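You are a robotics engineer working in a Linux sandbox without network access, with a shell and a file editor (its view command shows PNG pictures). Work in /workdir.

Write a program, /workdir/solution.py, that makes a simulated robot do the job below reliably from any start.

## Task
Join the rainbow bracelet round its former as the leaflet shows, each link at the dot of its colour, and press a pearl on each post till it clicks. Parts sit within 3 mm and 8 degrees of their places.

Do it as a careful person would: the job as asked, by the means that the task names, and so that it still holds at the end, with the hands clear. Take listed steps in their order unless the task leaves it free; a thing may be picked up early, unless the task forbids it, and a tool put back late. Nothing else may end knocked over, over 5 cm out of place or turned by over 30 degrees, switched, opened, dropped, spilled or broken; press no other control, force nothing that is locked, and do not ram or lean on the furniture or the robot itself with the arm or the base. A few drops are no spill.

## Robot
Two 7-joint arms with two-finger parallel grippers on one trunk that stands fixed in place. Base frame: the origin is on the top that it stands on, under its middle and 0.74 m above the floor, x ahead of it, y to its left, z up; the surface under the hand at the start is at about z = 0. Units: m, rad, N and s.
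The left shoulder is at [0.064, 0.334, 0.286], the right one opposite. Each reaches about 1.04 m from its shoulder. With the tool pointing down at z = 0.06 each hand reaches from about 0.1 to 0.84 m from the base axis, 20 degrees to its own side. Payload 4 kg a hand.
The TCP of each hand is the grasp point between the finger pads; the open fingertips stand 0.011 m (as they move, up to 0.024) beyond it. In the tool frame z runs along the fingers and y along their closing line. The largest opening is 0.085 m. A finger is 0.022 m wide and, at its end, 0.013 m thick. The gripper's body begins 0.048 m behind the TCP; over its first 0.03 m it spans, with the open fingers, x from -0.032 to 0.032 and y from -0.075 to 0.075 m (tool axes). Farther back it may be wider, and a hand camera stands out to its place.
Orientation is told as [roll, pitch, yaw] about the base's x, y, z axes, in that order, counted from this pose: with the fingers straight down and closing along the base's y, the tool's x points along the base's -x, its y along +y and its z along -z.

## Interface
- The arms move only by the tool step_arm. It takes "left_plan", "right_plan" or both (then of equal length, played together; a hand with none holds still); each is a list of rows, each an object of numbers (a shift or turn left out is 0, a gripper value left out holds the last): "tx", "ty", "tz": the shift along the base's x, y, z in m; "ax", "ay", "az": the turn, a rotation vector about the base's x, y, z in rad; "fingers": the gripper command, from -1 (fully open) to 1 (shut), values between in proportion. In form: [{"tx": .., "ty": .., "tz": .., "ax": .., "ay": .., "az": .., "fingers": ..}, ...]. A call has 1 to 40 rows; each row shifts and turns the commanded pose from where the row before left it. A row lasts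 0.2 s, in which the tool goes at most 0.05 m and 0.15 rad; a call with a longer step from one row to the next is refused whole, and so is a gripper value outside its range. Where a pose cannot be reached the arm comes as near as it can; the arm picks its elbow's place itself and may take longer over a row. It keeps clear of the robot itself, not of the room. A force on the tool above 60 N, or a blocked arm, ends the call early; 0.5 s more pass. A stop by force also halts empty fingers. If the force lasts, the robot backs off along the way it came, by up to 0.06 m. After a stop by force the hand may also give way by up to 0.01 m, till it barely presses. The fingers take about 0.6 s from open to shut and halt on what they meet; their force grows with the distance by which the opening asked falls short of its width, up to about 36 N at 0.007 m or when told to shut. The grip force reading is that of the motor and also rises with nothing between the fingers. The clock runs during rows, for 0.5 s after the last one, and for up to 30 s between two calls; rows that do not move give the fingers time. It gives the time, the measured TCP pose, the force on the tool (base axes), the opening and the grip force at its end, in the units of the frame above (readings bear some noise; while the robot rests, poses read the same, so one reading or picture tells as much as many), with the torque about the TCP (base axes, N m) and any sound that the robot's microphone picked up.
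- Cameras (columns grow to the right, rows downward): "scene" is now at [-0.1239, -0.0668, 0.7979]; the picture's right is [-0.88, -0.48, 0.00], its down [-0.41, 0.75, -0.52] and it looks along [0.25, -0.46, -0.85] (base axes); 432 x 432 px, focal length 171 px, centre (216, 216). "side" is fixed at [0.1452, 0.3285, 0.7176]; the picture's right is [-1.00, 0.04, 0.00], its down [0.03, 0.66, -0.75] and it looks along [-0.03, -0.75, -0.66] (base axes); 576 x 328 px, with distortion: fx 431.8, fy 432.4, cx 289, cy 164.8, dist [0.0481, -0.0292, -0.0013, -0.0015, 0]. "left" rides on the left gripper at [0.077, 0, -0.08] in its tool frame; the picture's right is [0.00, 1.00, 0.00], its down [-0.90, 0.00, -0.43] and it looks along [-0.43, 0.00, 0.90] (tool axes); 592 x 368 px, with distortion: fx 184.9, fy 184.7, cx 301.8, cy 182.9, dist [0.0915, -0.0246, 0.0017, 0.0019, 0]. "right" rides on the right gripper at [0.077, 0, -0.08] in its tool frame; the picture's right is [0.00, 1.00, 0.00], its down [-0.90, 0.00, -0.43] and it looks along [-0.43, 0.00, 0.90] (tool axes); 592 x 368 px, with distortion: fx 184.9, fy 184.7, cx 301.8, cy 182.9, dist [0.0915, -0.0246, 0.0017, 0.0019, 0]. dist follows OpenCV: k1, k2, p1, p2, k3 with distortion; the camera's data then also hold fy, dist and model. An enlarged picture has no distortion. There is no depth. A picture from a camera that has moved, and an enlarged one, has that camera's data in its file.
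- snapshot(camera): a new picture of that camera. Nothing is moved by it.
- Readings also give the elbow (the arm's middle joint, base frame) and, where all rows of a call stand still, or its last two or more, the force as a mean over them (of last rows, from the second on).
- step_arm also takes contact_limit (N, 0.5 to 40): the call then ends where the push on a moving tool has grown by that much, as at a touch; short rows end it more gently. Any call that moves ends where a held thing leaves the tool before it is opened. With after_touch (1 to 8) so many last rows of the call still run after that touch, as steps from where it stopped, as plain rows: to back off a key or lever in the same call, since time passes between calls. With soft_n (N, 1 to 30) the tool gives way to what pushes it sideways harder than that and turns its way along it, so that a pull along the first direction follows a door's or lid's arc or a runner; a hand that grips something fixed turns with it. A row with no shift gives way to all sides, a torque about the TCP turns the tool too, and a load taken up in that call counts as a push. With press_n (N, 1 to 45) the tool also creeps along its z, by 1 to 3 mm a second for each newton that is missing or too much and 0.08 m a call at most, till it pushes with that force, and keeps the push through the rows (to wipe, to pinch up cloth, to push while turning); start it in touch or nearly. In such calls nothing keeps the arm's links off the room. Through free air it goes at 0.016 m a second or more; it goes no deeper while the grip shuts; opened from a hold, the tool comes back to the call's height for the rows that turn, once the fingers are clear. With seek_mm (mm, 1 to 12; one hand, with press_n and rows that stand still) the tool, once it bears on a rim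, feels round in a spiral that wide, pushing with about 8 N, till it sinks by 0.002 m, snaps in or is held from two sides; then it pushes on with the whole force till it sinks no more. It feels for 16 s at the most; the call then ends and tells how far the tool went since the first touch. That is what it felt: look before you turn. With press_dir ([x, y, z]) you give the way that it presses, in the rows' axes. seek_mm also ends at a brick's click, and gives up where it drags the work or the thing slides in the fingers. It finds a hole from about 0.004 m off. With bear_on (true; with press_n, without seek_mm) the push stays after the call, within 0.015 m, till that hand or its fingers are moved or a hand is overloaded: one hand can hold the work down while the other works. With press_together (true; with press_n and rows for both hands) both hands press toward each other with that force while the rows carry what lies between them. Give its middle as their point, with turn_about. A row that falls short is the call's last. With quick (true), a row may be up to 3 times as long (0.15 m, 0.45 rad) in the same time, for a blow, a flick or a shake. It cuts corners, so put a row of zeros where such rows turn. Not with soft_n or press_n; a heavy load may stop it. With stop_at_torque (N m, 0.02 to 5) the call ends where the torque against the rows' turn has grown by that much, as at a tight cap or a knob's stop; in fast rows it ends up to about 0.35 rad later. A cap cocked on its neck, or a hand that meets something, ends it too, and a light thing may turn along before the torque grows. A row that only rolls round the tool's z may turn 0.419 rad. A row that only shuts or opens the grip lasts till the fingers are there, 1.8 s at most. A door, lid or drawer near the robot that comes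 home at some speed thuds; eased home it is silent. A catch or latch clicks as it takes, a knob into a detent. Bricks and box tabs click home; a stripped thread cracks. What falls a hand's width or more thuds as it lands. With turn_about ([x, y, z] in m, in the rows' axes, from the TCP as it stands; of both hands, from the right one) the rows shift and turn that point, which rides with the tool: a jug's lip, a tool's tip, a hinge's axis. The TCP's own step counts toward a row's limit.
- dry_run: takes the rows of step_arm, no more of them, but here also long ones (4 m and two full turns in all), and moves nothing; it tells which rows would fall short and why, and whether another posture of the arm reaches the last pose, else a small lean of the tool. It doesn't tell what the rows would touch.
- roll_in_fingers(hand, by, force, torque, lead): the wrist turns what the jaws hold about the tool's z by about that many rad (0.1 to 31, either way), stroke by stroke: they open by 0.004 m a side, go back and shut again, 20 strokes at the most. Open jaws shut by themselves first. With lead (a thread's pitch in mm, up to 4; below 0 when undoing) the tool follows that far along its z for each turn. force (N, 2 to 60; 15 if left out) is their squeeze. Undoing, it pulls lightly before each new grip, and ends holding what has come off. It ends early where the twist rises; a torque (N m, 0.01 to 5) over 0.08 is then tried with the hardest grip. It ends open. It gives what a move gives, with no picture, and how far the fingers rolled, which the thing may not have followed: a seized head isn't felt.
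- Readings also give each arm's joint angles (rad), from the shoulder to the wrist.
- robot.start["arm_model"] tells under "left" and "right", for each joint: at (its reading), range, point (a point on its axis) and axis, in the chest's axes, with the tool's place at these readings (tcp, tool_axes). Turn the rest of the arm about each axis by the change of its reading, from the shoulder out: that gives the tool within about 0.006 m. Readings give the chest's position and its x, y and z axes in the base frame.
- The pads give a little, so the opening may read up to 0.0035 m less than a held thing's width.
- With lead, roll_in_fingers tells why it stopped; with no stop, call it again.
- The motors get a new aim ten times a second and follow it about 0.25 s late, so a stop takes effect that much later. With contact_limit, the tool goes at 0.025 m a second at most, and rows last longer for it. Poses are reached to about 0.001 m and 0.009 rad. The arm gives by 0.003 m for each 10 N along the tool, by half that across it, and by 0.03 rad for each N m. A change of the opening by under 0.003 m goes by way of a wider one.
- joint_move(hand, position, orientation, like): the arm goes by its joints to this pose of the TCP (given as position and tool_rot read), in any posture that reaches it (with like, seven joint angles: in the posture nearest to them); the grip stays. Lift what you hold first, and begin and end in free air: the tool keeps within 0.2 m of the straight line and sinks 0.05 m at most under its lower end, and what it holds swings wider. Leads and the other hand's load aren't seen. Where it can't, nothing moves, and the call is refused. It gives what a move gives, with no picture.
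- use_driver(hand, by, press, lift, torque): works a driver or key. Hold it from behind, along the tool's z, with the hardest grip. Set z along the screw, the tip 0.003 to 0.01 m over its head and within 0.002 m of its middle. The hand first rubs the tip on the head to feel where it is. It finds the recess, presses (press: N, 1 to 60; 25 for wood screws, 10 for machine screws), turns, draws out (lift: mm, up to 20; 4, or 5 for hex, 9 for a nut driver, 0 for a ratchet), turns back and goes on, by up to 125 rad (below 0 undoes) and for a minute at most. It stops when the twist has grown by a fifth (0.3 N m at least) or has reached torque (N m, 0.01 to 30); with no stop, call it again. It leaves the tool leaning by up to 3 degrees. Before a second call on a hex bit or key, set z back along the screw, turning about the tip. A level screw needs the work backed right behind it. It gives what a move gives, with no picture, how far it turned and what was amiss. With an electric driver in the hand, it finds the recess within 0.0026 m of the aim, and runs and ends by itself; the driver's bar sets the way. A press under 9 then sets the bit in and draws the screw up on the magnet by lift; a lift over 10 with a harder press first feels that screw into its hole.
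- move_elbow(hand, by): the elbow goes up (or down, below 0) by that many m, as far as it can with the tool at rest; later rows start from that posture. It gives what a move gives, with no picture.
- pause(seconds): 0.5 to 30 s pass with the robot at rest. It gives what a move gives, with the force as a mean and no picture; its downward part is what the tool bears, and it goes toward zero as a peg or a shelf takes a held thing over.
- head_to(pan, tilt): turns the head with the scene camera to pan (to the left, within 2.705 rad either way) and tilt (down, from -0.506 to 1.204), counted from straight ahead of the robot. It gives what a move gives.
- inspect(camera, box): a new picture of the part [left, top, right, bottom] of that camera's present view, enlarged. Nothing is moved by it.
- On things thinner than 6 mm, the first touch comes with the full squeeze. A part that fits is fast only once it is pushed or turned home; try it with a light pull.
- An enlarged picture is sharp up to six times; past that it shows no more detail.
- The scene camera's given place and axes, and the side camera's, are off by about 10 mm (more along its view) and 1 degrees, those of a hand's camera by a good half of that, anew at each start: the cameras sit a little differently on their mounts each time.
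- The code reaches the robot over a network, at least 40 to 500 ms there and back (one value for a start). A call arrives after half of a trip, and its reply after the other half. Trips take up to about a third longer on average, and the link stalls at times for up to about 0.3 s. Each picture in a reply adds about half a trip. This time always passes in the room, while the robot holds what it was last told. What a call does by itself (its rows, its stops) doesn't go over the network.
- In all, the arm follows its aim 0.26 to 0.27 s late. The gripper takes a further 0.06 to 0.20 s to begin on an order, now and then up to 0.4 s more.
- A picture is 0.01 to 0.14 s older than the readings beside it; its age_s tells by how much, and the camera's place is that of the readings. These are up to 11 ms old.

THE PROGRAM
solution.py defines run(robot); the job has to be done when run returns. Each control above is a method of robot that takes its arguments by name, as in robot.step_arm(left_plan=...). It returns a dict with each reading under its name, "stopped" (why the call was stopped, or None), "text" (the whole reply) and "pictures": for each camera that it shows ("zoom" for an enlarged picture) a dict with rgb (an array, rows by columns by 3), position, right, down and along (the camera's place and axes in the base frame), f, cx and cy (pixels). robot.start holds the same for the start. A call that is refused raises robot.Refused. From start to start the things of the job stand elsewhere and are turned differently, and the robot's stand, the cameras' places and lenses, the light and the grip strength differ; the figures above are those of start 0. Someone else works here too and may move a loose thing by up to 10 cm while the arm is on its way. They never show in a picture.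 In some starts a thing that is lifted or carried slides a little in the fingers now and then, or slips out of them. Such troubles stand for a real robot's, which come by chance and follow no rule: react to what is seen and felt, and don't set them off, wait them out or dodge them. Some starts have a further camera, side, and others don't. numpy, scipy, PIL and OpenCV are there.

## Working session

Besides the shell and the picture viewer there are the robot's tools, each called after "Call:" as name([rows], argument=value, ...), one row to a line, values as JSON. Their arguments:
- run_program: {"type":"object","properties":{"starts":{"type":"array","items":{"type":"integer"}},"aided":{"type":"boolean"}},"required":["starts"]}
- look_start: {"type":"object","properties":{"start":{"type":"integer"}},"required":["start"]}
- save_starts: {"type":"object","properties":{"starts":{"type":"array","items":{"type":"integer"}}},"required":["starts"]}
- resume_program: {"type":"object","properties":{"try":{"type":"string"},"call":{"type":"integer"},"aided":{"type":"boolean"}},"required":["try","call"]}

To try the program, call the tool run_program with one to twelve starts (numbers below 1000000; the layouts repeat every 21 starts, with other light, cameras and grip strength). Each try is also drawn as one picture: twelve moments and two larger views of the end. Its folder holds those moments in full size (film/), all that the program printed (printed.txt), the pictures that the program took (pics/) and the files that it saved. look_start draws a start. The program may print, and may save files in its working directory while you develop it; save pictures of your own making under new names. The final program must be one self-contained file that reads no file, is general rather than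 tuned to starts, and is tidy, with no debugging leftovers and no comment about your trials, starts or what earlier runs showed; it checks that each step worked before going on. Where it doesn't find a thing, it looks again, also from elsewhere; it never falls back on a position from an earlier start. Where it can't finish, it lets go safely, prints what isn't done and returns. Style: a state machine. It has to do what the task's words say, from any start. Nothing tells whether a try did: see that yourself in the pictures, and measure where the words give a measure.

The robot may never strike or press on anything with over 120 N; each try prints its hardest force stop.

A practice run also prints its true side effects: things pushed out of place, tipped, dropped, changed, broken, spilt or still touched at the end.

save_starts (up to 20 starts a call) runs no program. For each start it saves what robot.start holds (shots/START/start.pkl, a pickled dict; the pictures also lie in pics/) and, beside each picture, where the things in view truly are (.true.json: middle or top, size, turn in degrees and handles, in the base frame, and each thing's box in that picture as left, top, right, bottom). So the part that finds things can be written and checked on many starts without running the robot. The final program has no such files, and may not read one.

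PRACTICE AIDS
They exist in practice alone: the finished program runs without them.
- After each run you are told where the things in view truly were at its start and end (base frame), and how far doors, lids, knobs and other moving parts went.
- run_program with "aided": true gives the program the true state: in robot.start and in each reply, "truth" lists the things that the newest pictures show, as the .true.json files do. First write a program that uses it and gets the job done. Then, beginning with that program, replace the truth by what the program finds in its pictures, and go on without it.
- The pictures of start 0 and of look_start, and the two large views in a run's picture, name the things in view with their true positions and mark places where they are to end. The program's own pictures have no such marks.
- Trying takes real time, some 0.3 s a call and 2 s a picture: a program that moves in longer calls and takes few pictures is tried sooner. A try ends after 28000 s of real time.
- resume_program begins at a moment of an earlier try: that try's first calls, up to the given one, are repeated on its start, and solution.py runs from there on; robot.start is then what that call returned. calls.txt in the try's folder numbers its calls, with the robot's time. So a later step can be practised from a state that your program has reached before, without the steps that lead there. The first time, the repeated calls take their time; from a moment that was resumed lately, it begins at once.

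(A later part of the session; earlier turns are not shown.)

```bash
cd /workdir; cat dev/src/50_planner.py
```

```text
# ---------------------------------------------------------------- planning

PLAY = 8 * MM  # By so much the fingers open wider than a part.
LEAST_GAP, TRAVEL_GAP = 1.0 * MM, 12 * MM
CHANGE_COST, MOST_POSES, UPRIGHT = 1.0, 1000, 25 * DEG
LEANS, YAWS, FINE_YAWS = np.arange(-60, 61, 10) * DEG, np.arange(12) * 30 * DEG, np.arange(72) * 5 * DEG
TOUCH_LEANS, TOUCH_OFFSETS = np.outer((-1, 1), (1, 7.5, 15, 22.5, 30, 37.5)).ravel() * DEG, np.array([0, 4, 7, 8.5]) * MM
PUSH_LEANS, PUSH_OFFSETS = np.array([0, -20, 20, -38, 38, -55, 55]) * DEG, np.array([0, -5, 5, -9, 9, -14, 14]) * MM

# The fingers on a part: the grip, the tool's pose, the part's pose in the tool frame, the cost, and the posture.
Hold = namedtuple("Hold", "grip tool held cost joints", defaults=[None])
# Where a part goes, how far over that it is let go, what it costs, and whether that is its seat in the bracelet.
Goal = namedtuple("Goal", "pose drop cost is_seat")
# A way to move a part, with the posture over the goal.
Transfer = namedtuple("Transfer", "hand part hold goal joints cost")
# A way for the shut fingers: from the tool's pose along a level stroke, with the posture over its beginning.
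Sweep = namedtuple("Sweep", "hand tool stroke joints cost")


def holds(shape, place):
    """All the ways to close the fingers on a part that lies in that pose."""
    upright, floor = tilt(place) < UPRIGHT, apply(place, shape.corners)[:, 2].min()
    for grip, spin in itertools.product(shape.grips, YAWS if shape is PEARL else YAWS[::6]):
        spun = place @ turn(*spin * np.roll(grip.axis, 1))
        closing, point, reach = spun[:3, :3] @ grip.axis, apply(place, grip.point), tip_reach(grip.width)
        if abs(closing[2]) > (0.35 if shape is PEARL else 0.55) or (upright and grip.low is None):
            continue
        down = unit(closing * closing[2] - UP)
        side = np.cross(closing, down)
        depth = grip.point[2] - grip.low if upright else min(point[2] - floor - 1.6 * MM, 6 * MM)
        for lean in LEANS:
            axes, options = np.column_stack([side, closing, down]) @ rotation([0, -lean, 0]), []
            sign, slope = np.copysign(1, lean), np.tan(abs(lean)) + 1e-6
            for aside, higher in grip.variants:
                # The pad's lowest corner goes where the pad's width, at the level of the point, is centred on it.
                level = max(depth - higher * MM, 0.0)
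                behind, ahead = level * slope, min(level / slope, 2 * PAD_HALF_WIDTH / np.cos(lean) - level * slope)
                corner = point + level * down + side * (sign * (ahead - behind) / 2 + aside * MM)
                options.append((corner - axes @ [sign * PAD_HALF_WIDTH, 0, reach], 0.12 * (abs(aside) + higher * max(higher, 2))))
            for (up, inset, deep), edge in itertools.product(np.reshape(grip.nips, (-1, 3)) * MM, (-1, 1)):
                tcp = point + up * place[:3, 2] - axes @ [edge * (PAD_HALF_WIDTH - inset), 0, reach - deep]
                if (tcp + axes @ [sign * PAD_HALF_WIDTH, 0, reach])[2] > floor + 0.7 * MM:
                    options.append((tcp, 1.0 + 3 * MM / inset))
            for tcp, cost in options:
                tool = pose(tcp, axes)
                held = inverse(tool) @ (spun if shape is PEARL else place)
                if upright or shape.distance(apply(inverse(held), hand_surface(grip.width + 3 * MM)[0])).min() > 1.1 * MM:
                    yield Hold(grip, tool, held, grip.cost + cost + 0.4 * abs(lean + 25 * DEG) + 5 * max(abs(closing[2]) - 0.3, 0))


def raised(tools, height):
    return tools + np.multiply.outer(height, shift(z=1) - np.eye(4))


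def distinct(rows):
    """The first of each group of rows that are equal when rounded, and each row's group."""
    _, first, groups = np.unique(np.round(rows) + 0.0, axis=0, return_index=True, return_inverse=True)
    return first, groups.ravel()


class Planner:
    """Chooses grips, viewpoints and ways that keep clear of all that the scene holds."""

    def __init__(self, scene):
        self.scene = scene
        self.shunned = []  # Working poses in which something went wrong.

    def hover(self, hand, tool, load=NO_LOAD):
        """The pose, raised to where the hand and its load (points in the tool frame) may travel."""
        centres, radii = laden_balls(hand.opening, load)
        lowest = (apply(tool, centres)[:, 2] - np.maximum(radii - KEEP_OFF, 0)).min()
        over_former = norm((tool[:3, 3] - self.scene.centre)[:2]) < DISC_RADIUS + 0.06
        level = (BRACELET_TOP if over_former else POST_HEIGHT + FELT_HEIGHT) + TRAVEL_GAP + 2 * MM
        return shift(z=max(level - lowest, 0)) @ tool

    def roomy(self, hand, tool, opening, load=NO_LOAD):
        """The pose, or one close beside it, in which hand and load are well off the tall things, also with that opening."""
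        asides = np.vstack([np.zeros(3), *polar(np.array([4, 8, 14, 22, 32])[:, None] * MM, YAWS)])
        tools = np.array([shift(*aside) @ tool for aside in asides])
        gaps = np.min([self.scene.tall_gaps(hand, tools, width, load) for width in (hand.opening, opening)], axis=0)
        return tools[(np.minimum(gaps, 7 * MM) - 0.1 * norm(asides)).argmax()]

    def travel(self, hand, way, load=NO_LOAD):
        """Take the arm through the postures of a way; where it strays from them, the rest is planned anew."""
        for _ in range(4):
            if all(hand.swing(joints) for joints in way):
                return
            miss, spin = difference(hand.pose, hand.arm.forward(way[-1][None])[0][0])
            if norm(miss) < 4 * MM and norm(spin) < 0.04:
                return
            way = self.route(hand, way[-1], load)
        raise Hindered("the arm keeps straying from its way")

    def travel_over(self, hand, tool, joints, load=NO_LOAD):
        """Take the hand to the hover over a working pose, in a posture like the given one."""
        over = self.roomy(hand, self.hover(hand, tool, load), hand.opening, load)
        self.travel(hand, self.route(hand, hand.arm.follow(over[None], joints[None])[0][0], load), load)

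    def way_out(self, hand, tool, load=NO_LOAD, straight=np.inf):
        """The poses that lead from a working pose to where the hand may travel: so far straight up, then to more room."""
        over = self.hover(hand, tool, load)
        return [shift(z=min(straight, over[2, 3] - tool[2, 3])) @ tool, self.roomy(hand, over, hand.opening, load)]

    def postures(self, hand, tools):
        """For each pose the posture a little over it, its cost, and the arm's gap; poses that are much alike share them."""
        first, same = distinct(tools[:, :3].reshape(-1, 12) / np.tile([0.1, 0.1, 0.1, 0.02], 3))
        below, cost = hand.arm.solve(tools[first])
        above, reached = hand.arm.follow(raised(tools[first], 50 * MM), below)
        gaps = np.minimum(self.scene.arm_gaps(hand, below), self.scene.arm_gaps(hand, above))
        return above[same], np.where(reached, cost, np.inf)[same], gaps[same]

    def assess(self, hand, part, tools, widths, play, prior, spare=0.0):
        """The cost of each working pose on top of its prior cost, and the posture a little over it.

        The fingers open from the widths by the play. The cost is infinite where the pose can't be taken,
        or where many others promise more. spare: by how much the gaps may be narrower than usual.
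        """
        first, same = distinct(np.c_[tools[:, :3].reshape(-1, 12), widths] / (0.1 * MM))
        tools, widths, least = tools[first], widths[first], LEAST_GAP - spare
        promise, (low, tall) = np.full(len(tools), np.inf), np.full((2, len(tools)), np.inf)
        np.minimum.at(promise, same, prior)
        tips = tools[:, 2, 3] + tools[:, 2, 2] * tip_reach(widths) - np.abs(tools[:, 2, 0]) * PAD_HALF_WIDTH
        free = (tools[:, 2, 2] < -0.4) & (tips > least)
        for width, more, height in itertools.product(np.unique(widths), (0, play), (0, 50 * MM)):
            chosen = free & (widths == width)
            tall[chosen] = np.minimum(tall[chosen], self.scene.tall_gaps(hand, raised(tools[chosen], height), width + more))
            free &= tall > least - spare
        free[np.argsort(np.where(free, promise, np.inf))[MOST_POSES:]] = False
        for width, height in itertools.product(np.unique(widths), (0, 8 * MM, 20 * MM)):
            chosen = free & (widths == width)
            low[chosen] = np.minimum(low[chosen], self.scene.low_gaps(raised(tools[chosen], height), width + play, part))
            free &= low > least
        cost, joints = np.full(len(tools), np.inf), np.zeros((len(tools), 7))
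        if free.any():
            joints[free], posture, arm = self.postures(hand, tools[free])
            gap = np.minimum(tall[free], arm)
            tight = np.exp(-low[free] / (2 * MM)) + np.exp(-gap / (10 * MM)) + np.exp(-gap / (2.5 * MM))
            cost[free] = np.where(arm > least, posture + 1.2 * tight, np.inf)
        for tool in self.shunned:
            cost += 1.5 * (norm(tools[:, :3, 3] - tool[:3, 3]) < 20 * MM) * (np.abs(tools - tool)[:, :3, :3].max((1, 2)) < 0.25)
        return prior + cost[same], joints[same]

    def grasps(self, hand, part, options=None):
        """The holds that the hand can take, each with its whole cost and its posture."""
        options = options or list(holds(part.shape, part.pose))
        if not options:
            return []
        grips, tools, _, costs, _ = zip(*options)
        costs, postures = self.assess(hand, part, np.array(tools), np.array([grip.width for grip in grips]), PLAY, np.array(costs))
        costs += 0.08 * np.abs(postures - hand.joints).max(1)
        return [hold._replace(cost=cost, joints=joints) for hold, cost, joints in zip(options, costs, postures) if np.isfinite(cost)]

    def transfer(self, hand, part, grasps, goals, spare=0.0):
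        """The best way to bring a part to one of the goals with one of the grasps; None if there is none."""
        if not grasps or not goals:
            return None
        places = np.array([shift(z=goal.drop) @ goal.pose for goal in goals])
        puts = (places @ np.array([inverse(hold.held) for hold in grasps])[:, None]).reshape(-1, 4, 4)
        widths, starts = (np.repeat(values, len(goals), 0) for values in zip(*[(hold.grip.width, hold.joints) for hold in grasps]))
        prior = np.add.outer([hold.cost for hold in grasps], [goal.cost for goal in goals]).ravel()
        costs, joints = self.assess(hand, part, puts, widths, PLAY, prior, spare)
        costs += 0.2 * np.abs(joints - starts).max(1)
        best = costs.argmin()
        if np.isinf(costs[best]):
            return None
        return Transfer(hand, part, grasps[best // len(goals)], goals[best % len(goals)], joints[best], costs[best])

    def stopovers(self, hand, part, seats):
        """Goals on free spots of the table, from which the hand can bring the part to its seat with a new grip."""
        options = [hold._replace(tool=shift(z=seat.drop) @ hold.tool, cost=hold.cost + seat.cost)
                   for seat in seats[:3] for hold in holds(part.shape, seat.pose)]
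        grips, tools, _, costs, _ = zip(*options)
        costs = self.assess(hand, part, np.array(tools), np.array([grip.width for grip in grips]), PLAY, np.array(costs))[0]
        chosen = []
        for k in np.argsort(costs):
            if np.isfinite(costs[k]) and all(np.abs(tools[k] - tools[other])[:3, :3].max() > 0.3 for other in chosen):
                chosen.append(k)
        places = [pose(spot, rotation(yaw * UP)) for spot in self.scene.free_spots(part) for yaw in YAWS]
        totals, each = np.full(len(places), np.inf), np.ones(len(places))
        for k in chosen[:3] if places else ():
            picks = np.array(places) @ inverse(options[k].held)
            totals = np.minimum(totals, self.assess(hand, part, picks, each * grips[k].width, PLAY, each * costs[k])[0])
        return [Goal(places[k], 0.0, totals[k], False) for k in np.argsort(totals)[:60] if np.isfinite(totals[k])]

    def rightings(self, hand, part):
        """Goals on free spots where a fallen part, let go, settles on its foot.

        Dearer ones leave it on its side, such that the hand can next take it from its top end, or as it is.
        """
        shape, goals = part.shape, []
        spots = np.array([pose(spot, rotation(yaw * UP)) for spot in self.scene.free_spots(part)[:3] for yaw in YAWS])
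        rolls = [(askew * DEG, 3 + 0.08 * askew) for askew in ((0, 12, 22, 30) if shape is PEARL else (0, 10))]
        rolls += [(90 * DEG, 6), (105 * DEG, 6.3)] + [(np.pi, 12)] * int(tilt(part.pose) > 150 * DEG)
        for (roll, cost), sign in itertools.product(rolls, (-1, 1)) if len(spots) else ():
            lying, costs = resting(shape, turn(y=sign * roll), 0.0), np.full(len(spots), float(cost))
            if 45 * DEG < roll < 135 * DEG:
                hold = min(holds(shape, lying), key=lambda hold: hold.cost + 5 * abs(hold.held[2, 2] + np.cos(roll - 50 * DEG)))
                costs = self.assess(hand, part, spots @ hold.tool, np.full(len(spots), hold.grip.width), PLAY, costs)[0]
            goals += [Goal(spots[k] @ lying, drop, costs[k] + 200 * drop, False)
                      for k in np.flatnonzero(np.isfinite(costs)) for drop in (0.5 * MM, 3.5 * MM)]
        return goals

    def clearings(self, part):
        """Goals on free spots for a part just as it lies or hangs."""
        return [Goal(resting(part.shape, pose(spot) @ turn(z=yaw) @ shift(*-part.middle) @ part.pose, spot[2]), 5 * MM, 0.0, False)
                for spot in self.scene.free_spots(part) for yaw in YAWS]

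    def choose(self, hands, parts, seats):
        """The best next move toward one of the seats: straight there, or to where the part can be gripped anew.

        The first of the hands is at work; the other costs more, as they have to change places.
        """
        grasps = functools.lru_cache(maxsize=None)(self.grasps)
        upright = [part for part in parts if tilt(part.pose) < UPRIGHT]

        def moves():
            for hand, part in itertools.product(hands, upright):
                yield self.transfer(hand, part, grasps(hand, part), seats), CHANGE_COST * (hand is not hands[0])
            for part, last in itertools.product(upright[:2], hands):
                stopovers = self.stopovers(last, part, seats)
                for first in hands:
                    changes = (first is not hands[0]) + (last is not first)
                    yield self.transfer(first, part, grasps(first, part), stopovers), CHANGE_COST * changes + 0.5 + 2 * part.stopovers
            for hand, part in itertools.product(hands, parts):
                if part not in upright:
                    yield self.transfer(hand, part, grasps(hand, part), self.rightings(hand, part)), CHANGE_COST * (hand is not hands[0])

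        best, least, content = None, np.inf, 2.0
        for move, extra in moves():
            if move and move.cost + extra < least:
                best, least = move, move.cost + extra
            content += 1.0 / len(parts)
            if least < content:
                break
        return best

    def rescue(self, hands, part):
        """A move that merely takes a part out of a corner, a pearl gripped like a ball; None if there is none."""
        place = pearl_at(part.middle, bearing(part.middle - self.scene.centre)) if part.shape is PEARL else part.pose
        options = [hold._replace(held=inverse(hold.tool) @ part.pose) for hold in holds(part.shape, place)]
        moves = (self.transfer(hand, part, self.grasps(hand, part, options), self.clearings(part)) for hand in hands)
        return next(filter(None, moves), None)

    def sweep(self, hands, part, tools, strokes, prior):
        """The best of these ways for the shut fingers, each from a pose along a stroke; None if none is free."""
        options = []
        for hand in hands:
            costs = np.array(prior)
            for share in (1, 0.5, 0) if strokes.any() else (0,):
                moved = tools.copy()
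                moved[:, :3, 3] += share * strokes
                costs, joints = self.assess(hand, part, moved, np.zeros(len(tools)), 0.0, costs, LEAST_GAP * strokes.any())
            costs += 0.2 * np.abs(joints - hand.joints).max(1) + 3 * CHANGE_COST * (hand is not hands[0])
            best = costs.argmin()
            options.append(Sweep(hand, tools[best], strokes[best], joints[best], costs[best]))
        return min((option for option in options if np.isfinite(option.cost)), key=lambda option: option.cost, default=None)

    def touch(self, hands, part, stroke=np.zeros(3)):
        """The best way for the shut fingertips to bear on a part's top, all along a stroke; None if there is none."""
        corners, tools, prior = apply(part.pose, part.shape.corners), [], []
        for yaw, lean in itertools.product(FINE_YAWS, TOUCH_LEANS):
            axes = tool_axes(yaw, lean)
            local = (corners - part.middle) @ axes
            contact = local[local[:, 2] < local[:, 2].min() + (0.1 if part.shape is PEARL else 1.5) * MM].mean(0)
            ahead = unit(stroke @ axes * [1, 1, 0]) if stroke.any() else np.array([np.sign(lean), 0, 0])
            for offset in TOUCH_OFFSETS:
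                tools.append(pose(part.middle, axes) @ shift(*contact + offset * ahead - tip_reach(0.0) * UP))
                # Fingertips that lean against the stroke would squeeze the part out the other way.
                prior.append(2 * abs(lean) + 100 * offset + 10 * max(-axes[:, 2] @ unit(stroke), 0))
        return self.sweep(hands, part, np.array(tools), np.tile(stroke, (len(tools), 1)), prior)

    def drag(self, hands, part):
        """The best way for the shut fingertips to draw a part by its top to more room; None if there is none."""
        strokes = [stroke for stroke, gain in self.strokes(part, (12, 24))[:15:3] if gain > 0]
        return next(filter(None, (self.touch(hands, part, stroke) for stroke in strokes)), None)

    def push(self, hands, part):
        """The best way for the shut fingertips to push a part from behind to more room; None if there is none."""
        corners, tips = apply(part.pose, part.shape.corners), hand_surface(0.0)[0][hand_surface(0.0)[1] == 0]
        floor, top, options = corners[:, 2].min(), corners[:, 2].max(), []
        for (stroke, gain), yaw, lean in itertools.product(self.strokes(part, (18, 40)), YAWS, PUSH_LEANS):
            axes, ahead = tool_axes(yaw + bearing(stroke), lean), unit(stroke)
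            points, aside = tips @ axes.T, np.cross(UP, ahead)
            for height in floor + np.array([0.2, 0.45]) * (top - floor) if gain > 0.02 else ():
                level = points[points[:, 2] - points[:, 2].min() + height < top + 2 * MM]
                front = level[level @ ahead > (level @ ahead).max() - 3 * MM] @ aside
                place = (ahead * ((corners @ ahead).min() - (level @ ahead).max() - 2.5 * MM)
                         + aside * (part.middle @ aside - front.mean()) + UP * (height - points[:, 2].min()))
                options += [(pose(place + offset * aside, axes), stroke + 2.5 * MM * ahead,
                             2 * (np.ptp(front) < 10 * MM) + 150 * abs(offset) + abs(lean) - 15 * gain)
                            for offset in PUSH_OFFSETS if abs(offset) < np.ptp(front) / 2 + part.shape.radius - 8 * MM]
        if not options:
            return None
        tools, strokes, prior = map(np.array, zip(*options))
        free = self.scene.low_gaps(tools, 0.0, part) > 0
        return self.sweep(hands, part, tools[free], strokes[free], prior[free]) if free.any() else None

    def strokes(self, part, lengths):
        """Level ways (of these lengths in mm) for a part in a corner, with the room that it gains on each; the best first."""
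        strokes = np.vstack([np.zeros(3), *polar(np.array(lengths)[:, None] * MM, FINE_YAWS[::3])])
        body = apply(part.pose, part.shape.corners) + 1.5 * MM * UP
        ways = body + strokes[:, None, None] * np.linspace(0.2, 1, 5)[:, None, None]
        blocked = self.scene.low_distance(ways, 5 * MM, part).min((1, 2)) < -1.5 * MM
        round_about = part.middle + 3 * MM * UP + polar(part.shape.radius + np.array([5, 12, 20])[:, None] * MM, YAWS).reshape(-1, 3)
        low = (self.scene.low_distance(round_about + strokes[:, None], 5 * MM, part) > 0).mean(1)
        room = low + 5 * np.minimum(self.scene.tall_distance(part.middle + strokes), 0.1)
        return sorted(zip(strokes[1:], (room - room[0] - blocked)[1:]), key=lambda stroke: -stroke[1])

    def way_to_look(self, hand, target, distance, radius, slant, unlike):
        """A way to where the camera sees a target of that radius at a slant, turned unlike earlier poses; or None."""
        ray = np.array([-np.sin(18 * DEG), 0, np.cos(18 * DEG)])
        turns = list(itertools.product(np.arange(12) * 30 * DEG, np.array([-20, 0, -40, 15, -60]) * DEG, (1.0, 1.3)))
        tools = np.array([pose(target, tool_axes(yaw, lean)) @ shift(*-(hand.camera_on_tool[:3, 3] + ray * distance * farther))
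                          for yaw, lean, farther in turns])
        joints, cost = hand.arm.solve(tools)
        eyes = carried(tools, hand.camera_on_tool[None, :3, 3])
        rim = target + polar(radius, np.arange(8) * 45 * DEG)
        hidden = 1 - self.scene.in_sight(eyes, np.vstack([rim, [target] * 4]), hand).mean(1)
        cost += 6 * hidden + [(0.8 + 3 * slant) * abs(lean + 18 * DEG + slant) + 3 * (farther - 1) for _, lean, farther in turns]
        cost += 0.3 * np.abs(joints - hand.joints).max(1)
        for tool in unlike:
            cost += 4 * np.maximum(1 - Rotation.from_matrix(tools[:, :3, :3] @ tool[:3, :3].T).magnitude() / (70 * DEG), 0)
        cost[(self.scene.travel_gaps(hand, joints) < TRAVEL_GAP) | (hidden > 0.6)] = np.inf
        for best in np.argsort(cost)[:min(4, np.isfinite(cost).sum())]:
            with contextlib.suppress(Hindered):
                return self.route(hand, joints[best])
        return None

    def route(self, hand, goal_joints, load=NO_LOAD):
        """Postures on a free way to the given one; from each to the next all joints move evenly."""
        ends = np.array([hand.joints, goal_joints])
        end_tools, end_gaps = hand.arm.forward(ends)[0], self.scene.travel_gaps(hand, ends, load)

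        def clear(joints):
            away = norm(hand.arm.forward(joints)[0][:, None, :3, 3] - end_tools[:, :3, 3])
            needed = np.minimum((end_gaps - 2 * MM + 0.1 * away).min(1), TRAVEL_GAP)
            return self.scene.travel_gaps(hand, joints, load) >= needed

        def detours():
            tools = [shift(z=height) @ tool for tool in end_tools for height in (0.02, 0.05, 0.1, 0.2, 0.3)]
            tools += [tool @ shift(z=-back) for tool in end_tools for back in (0.06, 0.15)]
            seeds = list(np.repeat(ends, 5, axis=0)) + list(np.repeat(ends, 2, axis=0))
            for share in (0.0, 0.25, 0.5, 0.75, 1.0):
                seed, place = np.array([1 - share, share]) @ ends, np.array([1 - share, share]) @ end_tools[:, :3, 3]
                for twist, height, aside in itertools.product({0.0, share, 1.0}, (0.01, 0.08, 0.2, 0.33),
                                                              [np.zeros(3), *polar([0.06, 0.14] * 4, np.arange(8) * 45 * DEG)]):
                    seeds.append(np.r_[seed[:6], np.array([1 - twist, twist]) @ ends[:, 6]])
                    tools.append(pose(place + aside + height * UP, hand.arm.forward(seeds[-1][None])[0][0, :3, :3]))
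            joints, reached = hand.arm.follow(np.array(tools), seeds)
            return joints[reached & clear(joints)]

        @functools.lru_cache(maxsize=None)
        def passable(a, b):
            return clear(np.linspace(nodes[a], nodes[b], int(np.abs(nodes[b] - nodes[a]).max() / 0.02) + 2)).all()

        nodes = ends
        if not passable(0, 1):
            nodes = np.vstack([ends, detours()])
        tips = hand.arm.forward(nodes)[0][:, :3, 3]
        turns, moves = np.abs(nodes[:, None] - nodes).max(2), norm(tips[:, None] - tips)
        legs = turns + 2 * moves + 0.2 * (turns > 0)
        # A load is carried low, so that it has not far to fall.
        climb = 15 * bool(len(load)) * np.maximum(tips[:, 2] - end_tools[:, 2, 3].max(), 0)
        lengths = legs[0][:, None] + legs + legs[1] + np.maximum.outer(climb, climb)
        first, last = (clear(np.linspace(end, nodes, 8).reshape(-1, 7)).reshape(8, -1).all(0) for end in ends)
        lengths[~np.outer(first, last)] = np.inf
        ways = np.argsort(lengths, axis=None)[:np.isfinite(lengths).sum()]
        for way in ways[np.unique(np.geomspace(1, len(ways), 400).astype(int)) - 1] if len(ways) else ():
            a, b = divmod(way, len(nodes))
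            if passable(0, a) and passable(b, 1) and passable(a, b):
                return [joints for m, n in ((0, a), (a, b), (b, 1)) if m != n
                        for joints in np.linspace(nodes[m], nodes[n], int(max(turns[m, n] / 1.6, moves[m, n] / 0.22)) + 2)[1:]]
        raise Hindered("there is no free way")
```

```bash
cd /workdir; cat dev/src/60_job.py
```

```text
# ---------------------------------------------------------------- the job

CLEAR_HEIGHT, OVER_PINS = 0.34, PIN_HEIGHT + 2.5 * MM
MOST_ATTEMPTS, MOST_TROUBLES = 16, 40
# Where a part is aimed on each further try to set it over its posts or pins: along the pads, and across them.
TRIALS = np.array([(0, 0), (0, 0), (1, 0), (-1, 0), (0, 0.9), (0, -0.9), (2.3, 0), (-2.3, 0)]) * MM

Step = namedtuple("Step", "name kind seat")


class Job:
    """The state machine. Each state is a method that does one thing, checks it, and returns the next state."""

    def __init__(self, robot):
        readings = dict(robot.start)
        self.robot, self.hands = robot, [Hand(robot, side, readings) for side in ("left", "right")]
        self.scene = Scene(self.hands)
        self.planner = Planner(self.scene)
        self.lookout = Lookout(robot, self.scene, self.planner)
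        self.rough_centre, self.formers = None, {}
        self.step = self.part = self.transfer = None
        self.risked = None  # The working pose that the hand is bound for, to be shunned if that goes wrong.
        self.bracelet_views = []
        self.attempts, self.troubles, self.trial = Counter(), 0, 0

    def run(self):
        state = self.get_ready
        while state:
            try:
                state = state()
            except (Hindered, self.robot.Refused) as trouble:
                print(f"{state.__name__}: {trouble}")
                self.troubles += 1
                state = self.recover if self.troubles < MOST_TROUBLES + 3 else None
        left = [step.name for step in self.open_steps()] if self.scene.former is not None else ["the former wasn't found"]
        print("Not done: " + ", ".join(left) if left else "The bracelet is finished.")

    @property
    def hand(self):
        """The hand at work; the other is parked."""
        return self.hands[0]

    @property
    def load(self):
        return apply(self.transfer.hold.held, self.transfer.part.shape.corners[::3])

    def steps(self):
        """The leaflet's steps. Of the posts, those in the tightest corner get their pearls first."""
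        former = self.scene.former
        posts = sorted(enumerate(pearl_seats(former), 1), key=lambda post: self.scene.tall_distance(post[1][:3, 3]).round(2))
        return ([Step(f"{colour} link", colour, seat_of(former, colour)) for colour in ("red", *LEAFLET_ORDER)]
                + [Step(f"pearl {number}", "pearl", seat) for number, seat in posts])

    def in_seat(self, part):
        aside, above = mismatch(part, self.scene.seat(part))
        return aside < 3 * MM and above < (6 * MM if part.shape is PEARL else 2.1 * MM) and tilt(part.pose) < UPRIGHT

    def seated_in(self, step):
        return [part for part in self.scene.known_parts
                if part.seated and part.kind == step.kind and mismatch(part, step.seat)[0] < 12 * MM]

    def open_steps(self):
        return [step for step in self.steps() if not any(part.clicked or step.kind != "pearl" for part in self.seated_in(step))]

    def loose_parts(self):
        return [part for part in self.scene.parts if part.kind == self.step.kind and not part.seated]

    def seats(self):
        """The ways in which the part of this step can be left in its seat.

        Close by something tall, the hand gains room if the part leans away from it; let go, the part rights itself.
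        """
        kind, seat = self.step.kind, self.scene.on_posts(self.step.kind, self.step.seat)
        if kind == "pearl":
            angles = np.arange(72) * 5 * DEG
            tightest = angles[self.scene.tall_distance(apply(seat, polar(0.01, angles))).argmin()]
            return ([Goal(seat @ turn(z=yaw), 0.0, 0.0, True) for yaw in YAWS]
                    + [Goal(seat @ turn(z=tightest + yaw) @ turn(x=roll, y=-askew), 4 * MM, 1 + 6 * np.hypot(roll, askew), True)
                       for yaw, roll, askew in itertools.product(*np.array([(-4, 0, 4), (-5, 0, 5), (10, 12.5, 15)]) * DEG)])
        if kind in POST_COLOURS:
            places = [resting(POST_LINK, seat @ turn(y=-askew * DEG), seat[2, 3]) for askew in (0, 5, 8)]
            gaps = self.scene.tall_distance(carried(raised(np.array(places), OVER_PINS), POST_LINK.corners)).min(1) - LOAD_MARGIN
            return [Goal(place, 0.0, 9 * tilt(place) + 3 * np.exp(-gap / (1.5 * MM)), True) for place, gap in zip(places, gaps)]
        # Fingers on a hole link's ends have to let go over its neighbours; it then slides down the posts.
        return [Goal(seat, drop, 30 * drop, True) for drop in (0.0, 11.5 * MM)]

    def park(self, hand):
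        self.planner.travel(hand, self.planner.route(hand, np.r_[PARKED, hand.joints[6]]))

    def set_fingers(self, opening):
        """Open or shut the empty fingers, where there is room for that."""
        hand = self.hand
        roomy = self.planner.roomy(hand, hand.aim, opening)
        if not np.allclose(roomy, hand.aim):
            hand.move([roomy], 8 * MM)
        hand.open(opening)

    def bring_fingertips(self, tool, joints):
        """Bring the shut fingers to just over a working pose, and return that place."""
        hand, before = self.hand, shift(z=3 * MM) @ tool
        self.set_fingers(0.0)
        self.risked, self.bracelet_views = tool, []
        self.planner.travel_over(hand, tool, joints)
        if not hand.feel([shift(z=-6 * MM) @ self.planner.hover(hand, before), before], TOUCH_FORCE):
            raise Hindered("the fingertips met something on their way down")
        return before

    def measure_load(self):
        """See how the part sits in the fingers; tell whether it is seen there."""
        hand, (_, part, hold, *_) = self.hand, self.transfer
        held = self.lookout.find_in_fingers(hand, part, hold.held)
        if held is not None:
            self.transfer, part.pose = self.transfer._replace(hold=hold._replace(held=held)), hand.pose @ held
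        return held is not None

    def redirect(self, goals, spare=0.0):
        """Make the best of these goals that of the part in the fingers; tell whether one of them can be reached."""
        hand, (_, part, hold, *_) = self.hand, self.transfer
        transfer = self.planner.transfer(hand, part, [hold._replace(cost=0.0, joints=hand.joints)], goals, spare)
        self.transfer = transfer or self.transfer
        return transfer is not None

    # ---- states: getting ready

    def get_ready(self):
        """Raise both hands, find the former with the head, and park the arm that stands nearer to it."""
        for hand in self.hands:
            if hand.pose[2, 3] < CLEAR_HEIGHT:
                hand.rise(CLEAR_HEIGHT - hand.pose[2, 3])
        self.rough_centre = self.lookout.scan_for_former()
        if self.rough_centre is None:
            for hand in self.hands:
                self.park(hand)
            self.rough_centre = self.lookout.scan_for_former()
        if self.rough_centre is None:
            return None
        self.hands.sort(key=lambda hand: -norm(hand.arm.foot - self.rough_centre))
        self.park(self.hands[1])
        return self.take_over

    def take_over(self):
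        """Let the working hand measure the former, once, and see the scene as its camera does."""
        scene, hand = self.scene, self.hand
        if not hand.calibrated:
            self.formers[hand] = self.lookout.calibrate(hand, self.rough_centre)
            if not hand.calibrated:
                raise Hindered("the former's dots could not be measured")
        earlier, scene.former, self.bracelet_views = scene.former, self.formers[hand], []
        if earlier is None:
            starter = scene.links["red"]
            starter.pose, starter.seated = seat_of(scene.former, "red"), True
            return self.choose
        for part in scene.known_parts:
            part.pose = scene.former @ inverse(earlier) @ part.pose
        return self.choose

    def change_hands(self):
        self.park(self.hand)
        self.hands.reverse()
        return self.take_over

    # ---- states: moving one part

    def choose(self):
        """Plan the next move for the first step that is still open."""
        for part in self.scene.known_parts:
            part.seated = part.seated or self.in_seat(part)
        steps = self.open_steps()
        links = [step for step in steps if step.kind != "pearl"]
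        steps = [step for step in links[:1] or steps if self.attempts[step.name] < MOST_ATTEMPTS]
        if not steps or self.troubles >= MOST_TROUBLES:
            return self.check_all
        self.step = steps[0]
        self.attempts[self.step.name] += 1
        if self.seated_in(self.step):
            return self.press_on
        parts = sorted((part for part in self.loose_parts() if part.pose is not None),
                       key=lambda part: norm(part.middle - self.step.seat[:3, 3]))
        if not parts:
            return self.search
        if norm(parts[0].middle - self.scene.centre) < DISC_RADIUS and self.attempts[self.step.name] < MOST_ATTEMPTS / 2:
            del parts[1:]  # What has fallen on the former is in the way, and goes first.
        self.transfer = self.planner.choose(self.hands, parts, self.seats())
        if self.transfer is None and parts[0].examined:
            crowd = [part for part in self.scene.known_parts if not part.seated and part is not parts[0]
                     and norm(part.middle - parts[0].middle) < part.shape.radius + parts[0].shape.radius + 12 * MM]
            self.transfer = next(filter(None, (self.planner.rescue(self.hands, part) for part in parts[:1] + crowd)), None)
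        self.part = self.transfer.part if self.transfer else parts[0]
        if self.transfer is None:
            return self.push if self.part.examined else self.examine
        return self.approach if self.transfer.hand is self.hand else self.change_hands

    def search(self):
        self.scene.forget_loose_parts()
        self.set_fingers(FULL_OPENING)
        if not self.lookout.search(self.hand, self.loose_parts()):
            self.attempts[self.step.name] += MOST_ATTEMPTS // 2
        self.scene.note_felt()
        return self.choose

    def examine(self):
        """Look closely at where the part was last."""
        part, self.risked = self.part, None
        self.set_fingers(FULL_OPENING)
        self.lookout.examine(self.hand, part, part.pose)
        return self.search if part.pose is None else self.choose

    def approach(self):
        """Bring the open fingers over the part and see whether it still lies as planned."""
        hand, (_, part, hold, *_) = self.hand, self.transfer
        self.set_fingers(hold.grip.width + PLAY)
        self.risked = hold.tool
        self.planner.travel_over(hand, hold.tool, hold.joints)
        planned = part.pose = hold.tool @ hold.held
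        found = self.lookout.find_again(hand, part)
        if found is None:
            return self.examine
        part.pose = found
        return self.pick if mismatch(part, planned)[0] < 3.5 * MM else self.choose

    def pick(self):
        hand, (_, part, hold, *_) = self.hand, self.transfer
        tool = part.pose @ inverse(hold.held)
        if hand.feel([shift(z=-6 * MM) @ self.planner.hover(hand, tool), tool], TOUCH_FORCE):
            hand.grip()
            if -3 * MM < hand.opening - hold.grip.width < 1.5 * MM:
                self.risked, self.trial = None, 0
                hand.move(self.planner.way_out(hand, hand.aim, self.load), 8 * MM)
                return self.carry
            hand.open(hold.grip.width + PLAY)
        raise Hindered(f"the fingers did not close on the {part.kind} part as planned")

    def carry(self):
        hand, (_, _, hold, goal, joints, _) = self.hand, self.transfer
        self.risked = shift(z=goal.drop) @ goal.pose @ inverse(hold.held)
        self.planner.travel_over(hand, self.risked, joints, self.load)
        return self.align

    def align(self):
        """See how the part sits in the fingers and where the posts stand, and aim accordingly."""
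        hand, scene, goal = self.hand, self.scene, self.transfer.goal
        if not self.measure_load():
            return self.let_go
        part = self.transfer.part
        if goal.is_seat and part.shape is not POST_LINK:
            view = hand.look(scene.centre + LINK_HEIGHT * UP, 0.12)
            view.screens.append(Part(part.kind, part.pose).hides)
            self.lookout.measure_seated(self.bracelet_views + [view], [scene.links[colour] for colour in POST_COLOURS], ON_PINS)
            goal = goal._replace(pose=scene.on_posts(part.kind, goal.pose))
        return self.set_down if self.redirect([goal], LEAST_GAP) else self.replan

    def replan(self):
        """Find another goal for the part as it is held."""
        hand, part, planner = self.hand, self.part, self.planner
        if self.transfer.goal.drop and not self.transfer.goal.is_seat:
            choices = [lambda: planner.rightings(hand, part)]
        else:
            choices = [self.seats, lambda: planner.stopovers(hand, part, self.seats())]
        self.trial += 1
        if self.trial < len(TRIALS) and any(self.redirect(goals()) for goals in choices):
            return self.carry
        return self.let_go

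    def set_down(self):
        """Lower the part by touch. How deep it gets tells whether it has gone over its posts or pins."""
        hand, (_, part, hold, goal, *_) = self.hand, self.transfer
        aside = TRIALS[self.trial] @ polar(1.0, bearing(hand.aim[:3, 1]) + np.array([90, 0]) * DEG)
        tool = shift(*aside + goal.drop * UP) @ goal.pose @ inverse(hold.held)
        straight = OVER_PINS if part.shape is POST_LINK else np.inf
        over, beside = self.planner.way_out(hand, tool, self.load, straight)
        way_in = [beside, over] if part.shape is POST_LINK else [shift(z=-6 * MM) @ over]
        self.bracelet_views = []
        let_fall = goal.is_seat and goal.drop
        hand.feel(way_in + [shift(z=0 if let_fall else -4 * MM - goal.drop) @ tool], TOUCH_FORCE, 2.5 * MM)
        pressed = goal.is_seat and part.shape is PEARL and not let_fall
        if hand.pose[2, 3] - tool[2, 3] < (1.8 * MM if goal.is_seat and not pressed else 4 * MM):
            if pressed:
                hand.push_home()
            return self.release
        hand.move(self.planner.way_out(hand, hand.aim, self.load, straight), 6 * MM)
        self.trial += 1
        return self.align if self.trial < len(TRIALS) else self.let_go

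    def release(self):
        hand, (_, part, hold, goal, *_) = self.hand, self.transfer
        hand.open(hold.grip.width + PLAY)
        part.pose = self.scene.on_posts(part.kind, self.step.seat) if goal.is_seat else goal.pose
        part.seated, part.clicked, self.risked = goal.is_seat, hand.clicked, None
        hand.move(self.planner.way_out(hand, hand.aim), 6 * MM)
        if goal.is_seat:
            return self.inspect
        part.stopovers += 1
        return self.examine if goal.drop else self.choose

    def press_on(self):
        """Press a pearl that sits loosely on its post with the shut fingertips."""
        pearl = self.seated_in(self.step)[0]
        pearl.pose = shift(z=CLICK_TRAVEL) @ self.step.seat
        sweep = self.planner.touch(self.hands, pearl)
        if sweep is None:
            raise Hindered("the fingertips can't get at the pearl")
        hand, tool, _, joints, _ = sweep
        if hand is not self.hand:
            return self.change_hands
        before = self.bring_fingertips(tool, joints)
        hand.clicked = False
        for _ in range(2):
            hand.feel([shift(z=-4 * MM) @ tool], TOUCH_FORCE, 1.5 * MM)
            home = hand.bear_down()
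            hand.move([before], 4 * MM)
            if home:
                break
        hand.move(self.planner.way_out(hand, before), 6 * MM)
        pearl.clicked, self.risked = True, None
        if not hand.clicked:
            self.planner.shunned.append(tool)
        return self.inspect_closely

    def push(self):
        """Push a part that can't be gripped where it lies to more room, with the shut fingertips behind it."""
        part, sweep = self.part, self.planner.push(self.hands, self.part)
        if sweep is None:
            return self.drag
        hand, tool, stroke, joints, _ = sweep
        if hand is not self.hand:
            return self.change_hands
        self.bring_fingertips(tool, joints)
        if not hand.feel([tool, shift(*stroke) @ tool], TOUCH_FORCE, 3 * MM):
            self.planner.shunned.append(tool)
        moved = (hand.pose - tool)[:3, 3] * [1, 1, 0]
        hand.move(self.planner.way_out(hand, shift(*-2 * MM * unit(stroke)) @ hand.aim), 6 * MM)
        part.pose, self.risked = shift(*moved) @ part.pose, None
        return self.examine

    def drag(self):
        """Draw a part that can't be pushed to more room, with the shut fingertips on its top.

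        The strokes begin short, since a part that rolls lags behind the fingers.
        """
        part, sweep = self.part, self.planner.drag(self.hands, self.part)
        if sweep is None:
            raise Hindered(f"the fingers can't get at the {part.kind} part")
        hand, tool, stroke, joints, _ = sweep
        if hand is not self.hand:
            return self.change_hands
        before = self.bring_fingertips(tool, joints)
        for share in (0.2, 0.4, 0.7):
            hand.feel([before, shift(z=-4 * MM) @ tool], TOUCH_FORCE / 2, 1.5 * MM)
            bearing_on = shift(z=-2.5 * MM) @ hand.aim
            hand.feel([bearing_on, shift(*share * stroke) @ bearing_on], FIRM_PUSH, 2 * MM)
            hand.rise(8 * MM)
        hand.move(self.planner.way_out(hand, hand.aim), 6 * MM)
        part.pose, self.risked = shift(*0.8 * stroke) @ part.pose, None
        return self.examine

    # ---- states: checking and recovering

    def misplaced(self, views):
        """The parts of the bracelet that these pictures don't show in their seats."""
        seated = [part for part in self.scene.parts if part.seated]
        unseen = self.lookout.measure_seated(views, seated, IN_SEAT)
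        return [part for part in seated if part in unseen or not self.in_seat(part)]

    def inspect(self):
        self.bracelet_views = [self.hand.look(self.scene.centre + LINK_HEIGHT * UP, 0.12)]
        return self.inspect_closely if self.part in self.misplaced(self.bracelet_views) else self.choose

    def inspect_closely(self):
        """Look at the bracelet from two sides. What isn't in its seat counts as a loose part; a high pearl hasn't clicked."""
        hand, centre = self.hand, self.scene.centre + LINK_HEIGHT * UP
        self.set_fingers(FULL_OPENING)
        self.bracelet_views = [hand.look(centre, 0.12) for _ in self.lookout.views_round(hand, centre, (0.19, 0.19), 0.05)]
        for part in self.misplaced(self.bracelet_views):
            print(f"the {part.kind} part isn't in its seat")
            part.pose, part.seated = None, False
        for pearl in self.scene.pearls:
            pearl.clicked &= pearl.seated and mismatch(pearl, self.scene.seat(pearl))[1] < CLICK_TRAVEL / 2
        return self.choose

    def recover(self):
        """After a step that failed: go on with what is still held, or get the fingers free and look at everything anew."""
        hand = self.hand
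        hand.rest()
        if self.risked is not None:
            self.planner.shunned.append(self.risked)
            self.risked = None
        if self.scene.former is None:
            return self.get_ready
        if not hand.calibrated:
            return self.take_over
        if hand.grip_width is not None and hand.opening > 3 * MM:
            hand.grip_width = hand.opening
            hand.move(self.planner.way_out(hand, hand.aim, self.load), 6 * MM)
            return self.replan if self.measure_load() else self.let_go
        hand.grip_width = None
        hand.move(self.planner.way_out(hand, hand.aim), 6 * MM)
        self.scene.forget_loose_parts()
        return self.inspect_closely

    def let_go(self):
        """Put whatever the fingers hold gently down on the bare table."""
        hand, (_, part, hold, *_) = self.hand, self.transfer
        part.pose = hand.pose @ hold.held
        if self.redirect(self.planner.clearings(part), LEAST_GAP):
            tool = self.transfer.goal.pose @ inverse(hold.held)
            self.planner.travel_over(hand, tool, self.transfer.joints, self.load)
        hand.feel([shift(z=-hand.pose[2, 3]) @ hand.aim], TOUCH_FORCE, 3 * MM)
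        hand.open(hand.opening + PLAY)
        return self.recover

    def check_all(self):
        """Look over the finished work once more, then take the hand away."""
        before = len(self.open_steps())
        self.inspect_closely()
        if len(self.open_steps()) > before and self.troubles < MOST_TROUBLES:
            return self.choose
        next(self.lookout.views_round(self.hand, self.scene.centre, (0.4, 0.3), 0.0), None)
        return None


def run(robot):
    Job(robot).run()
```

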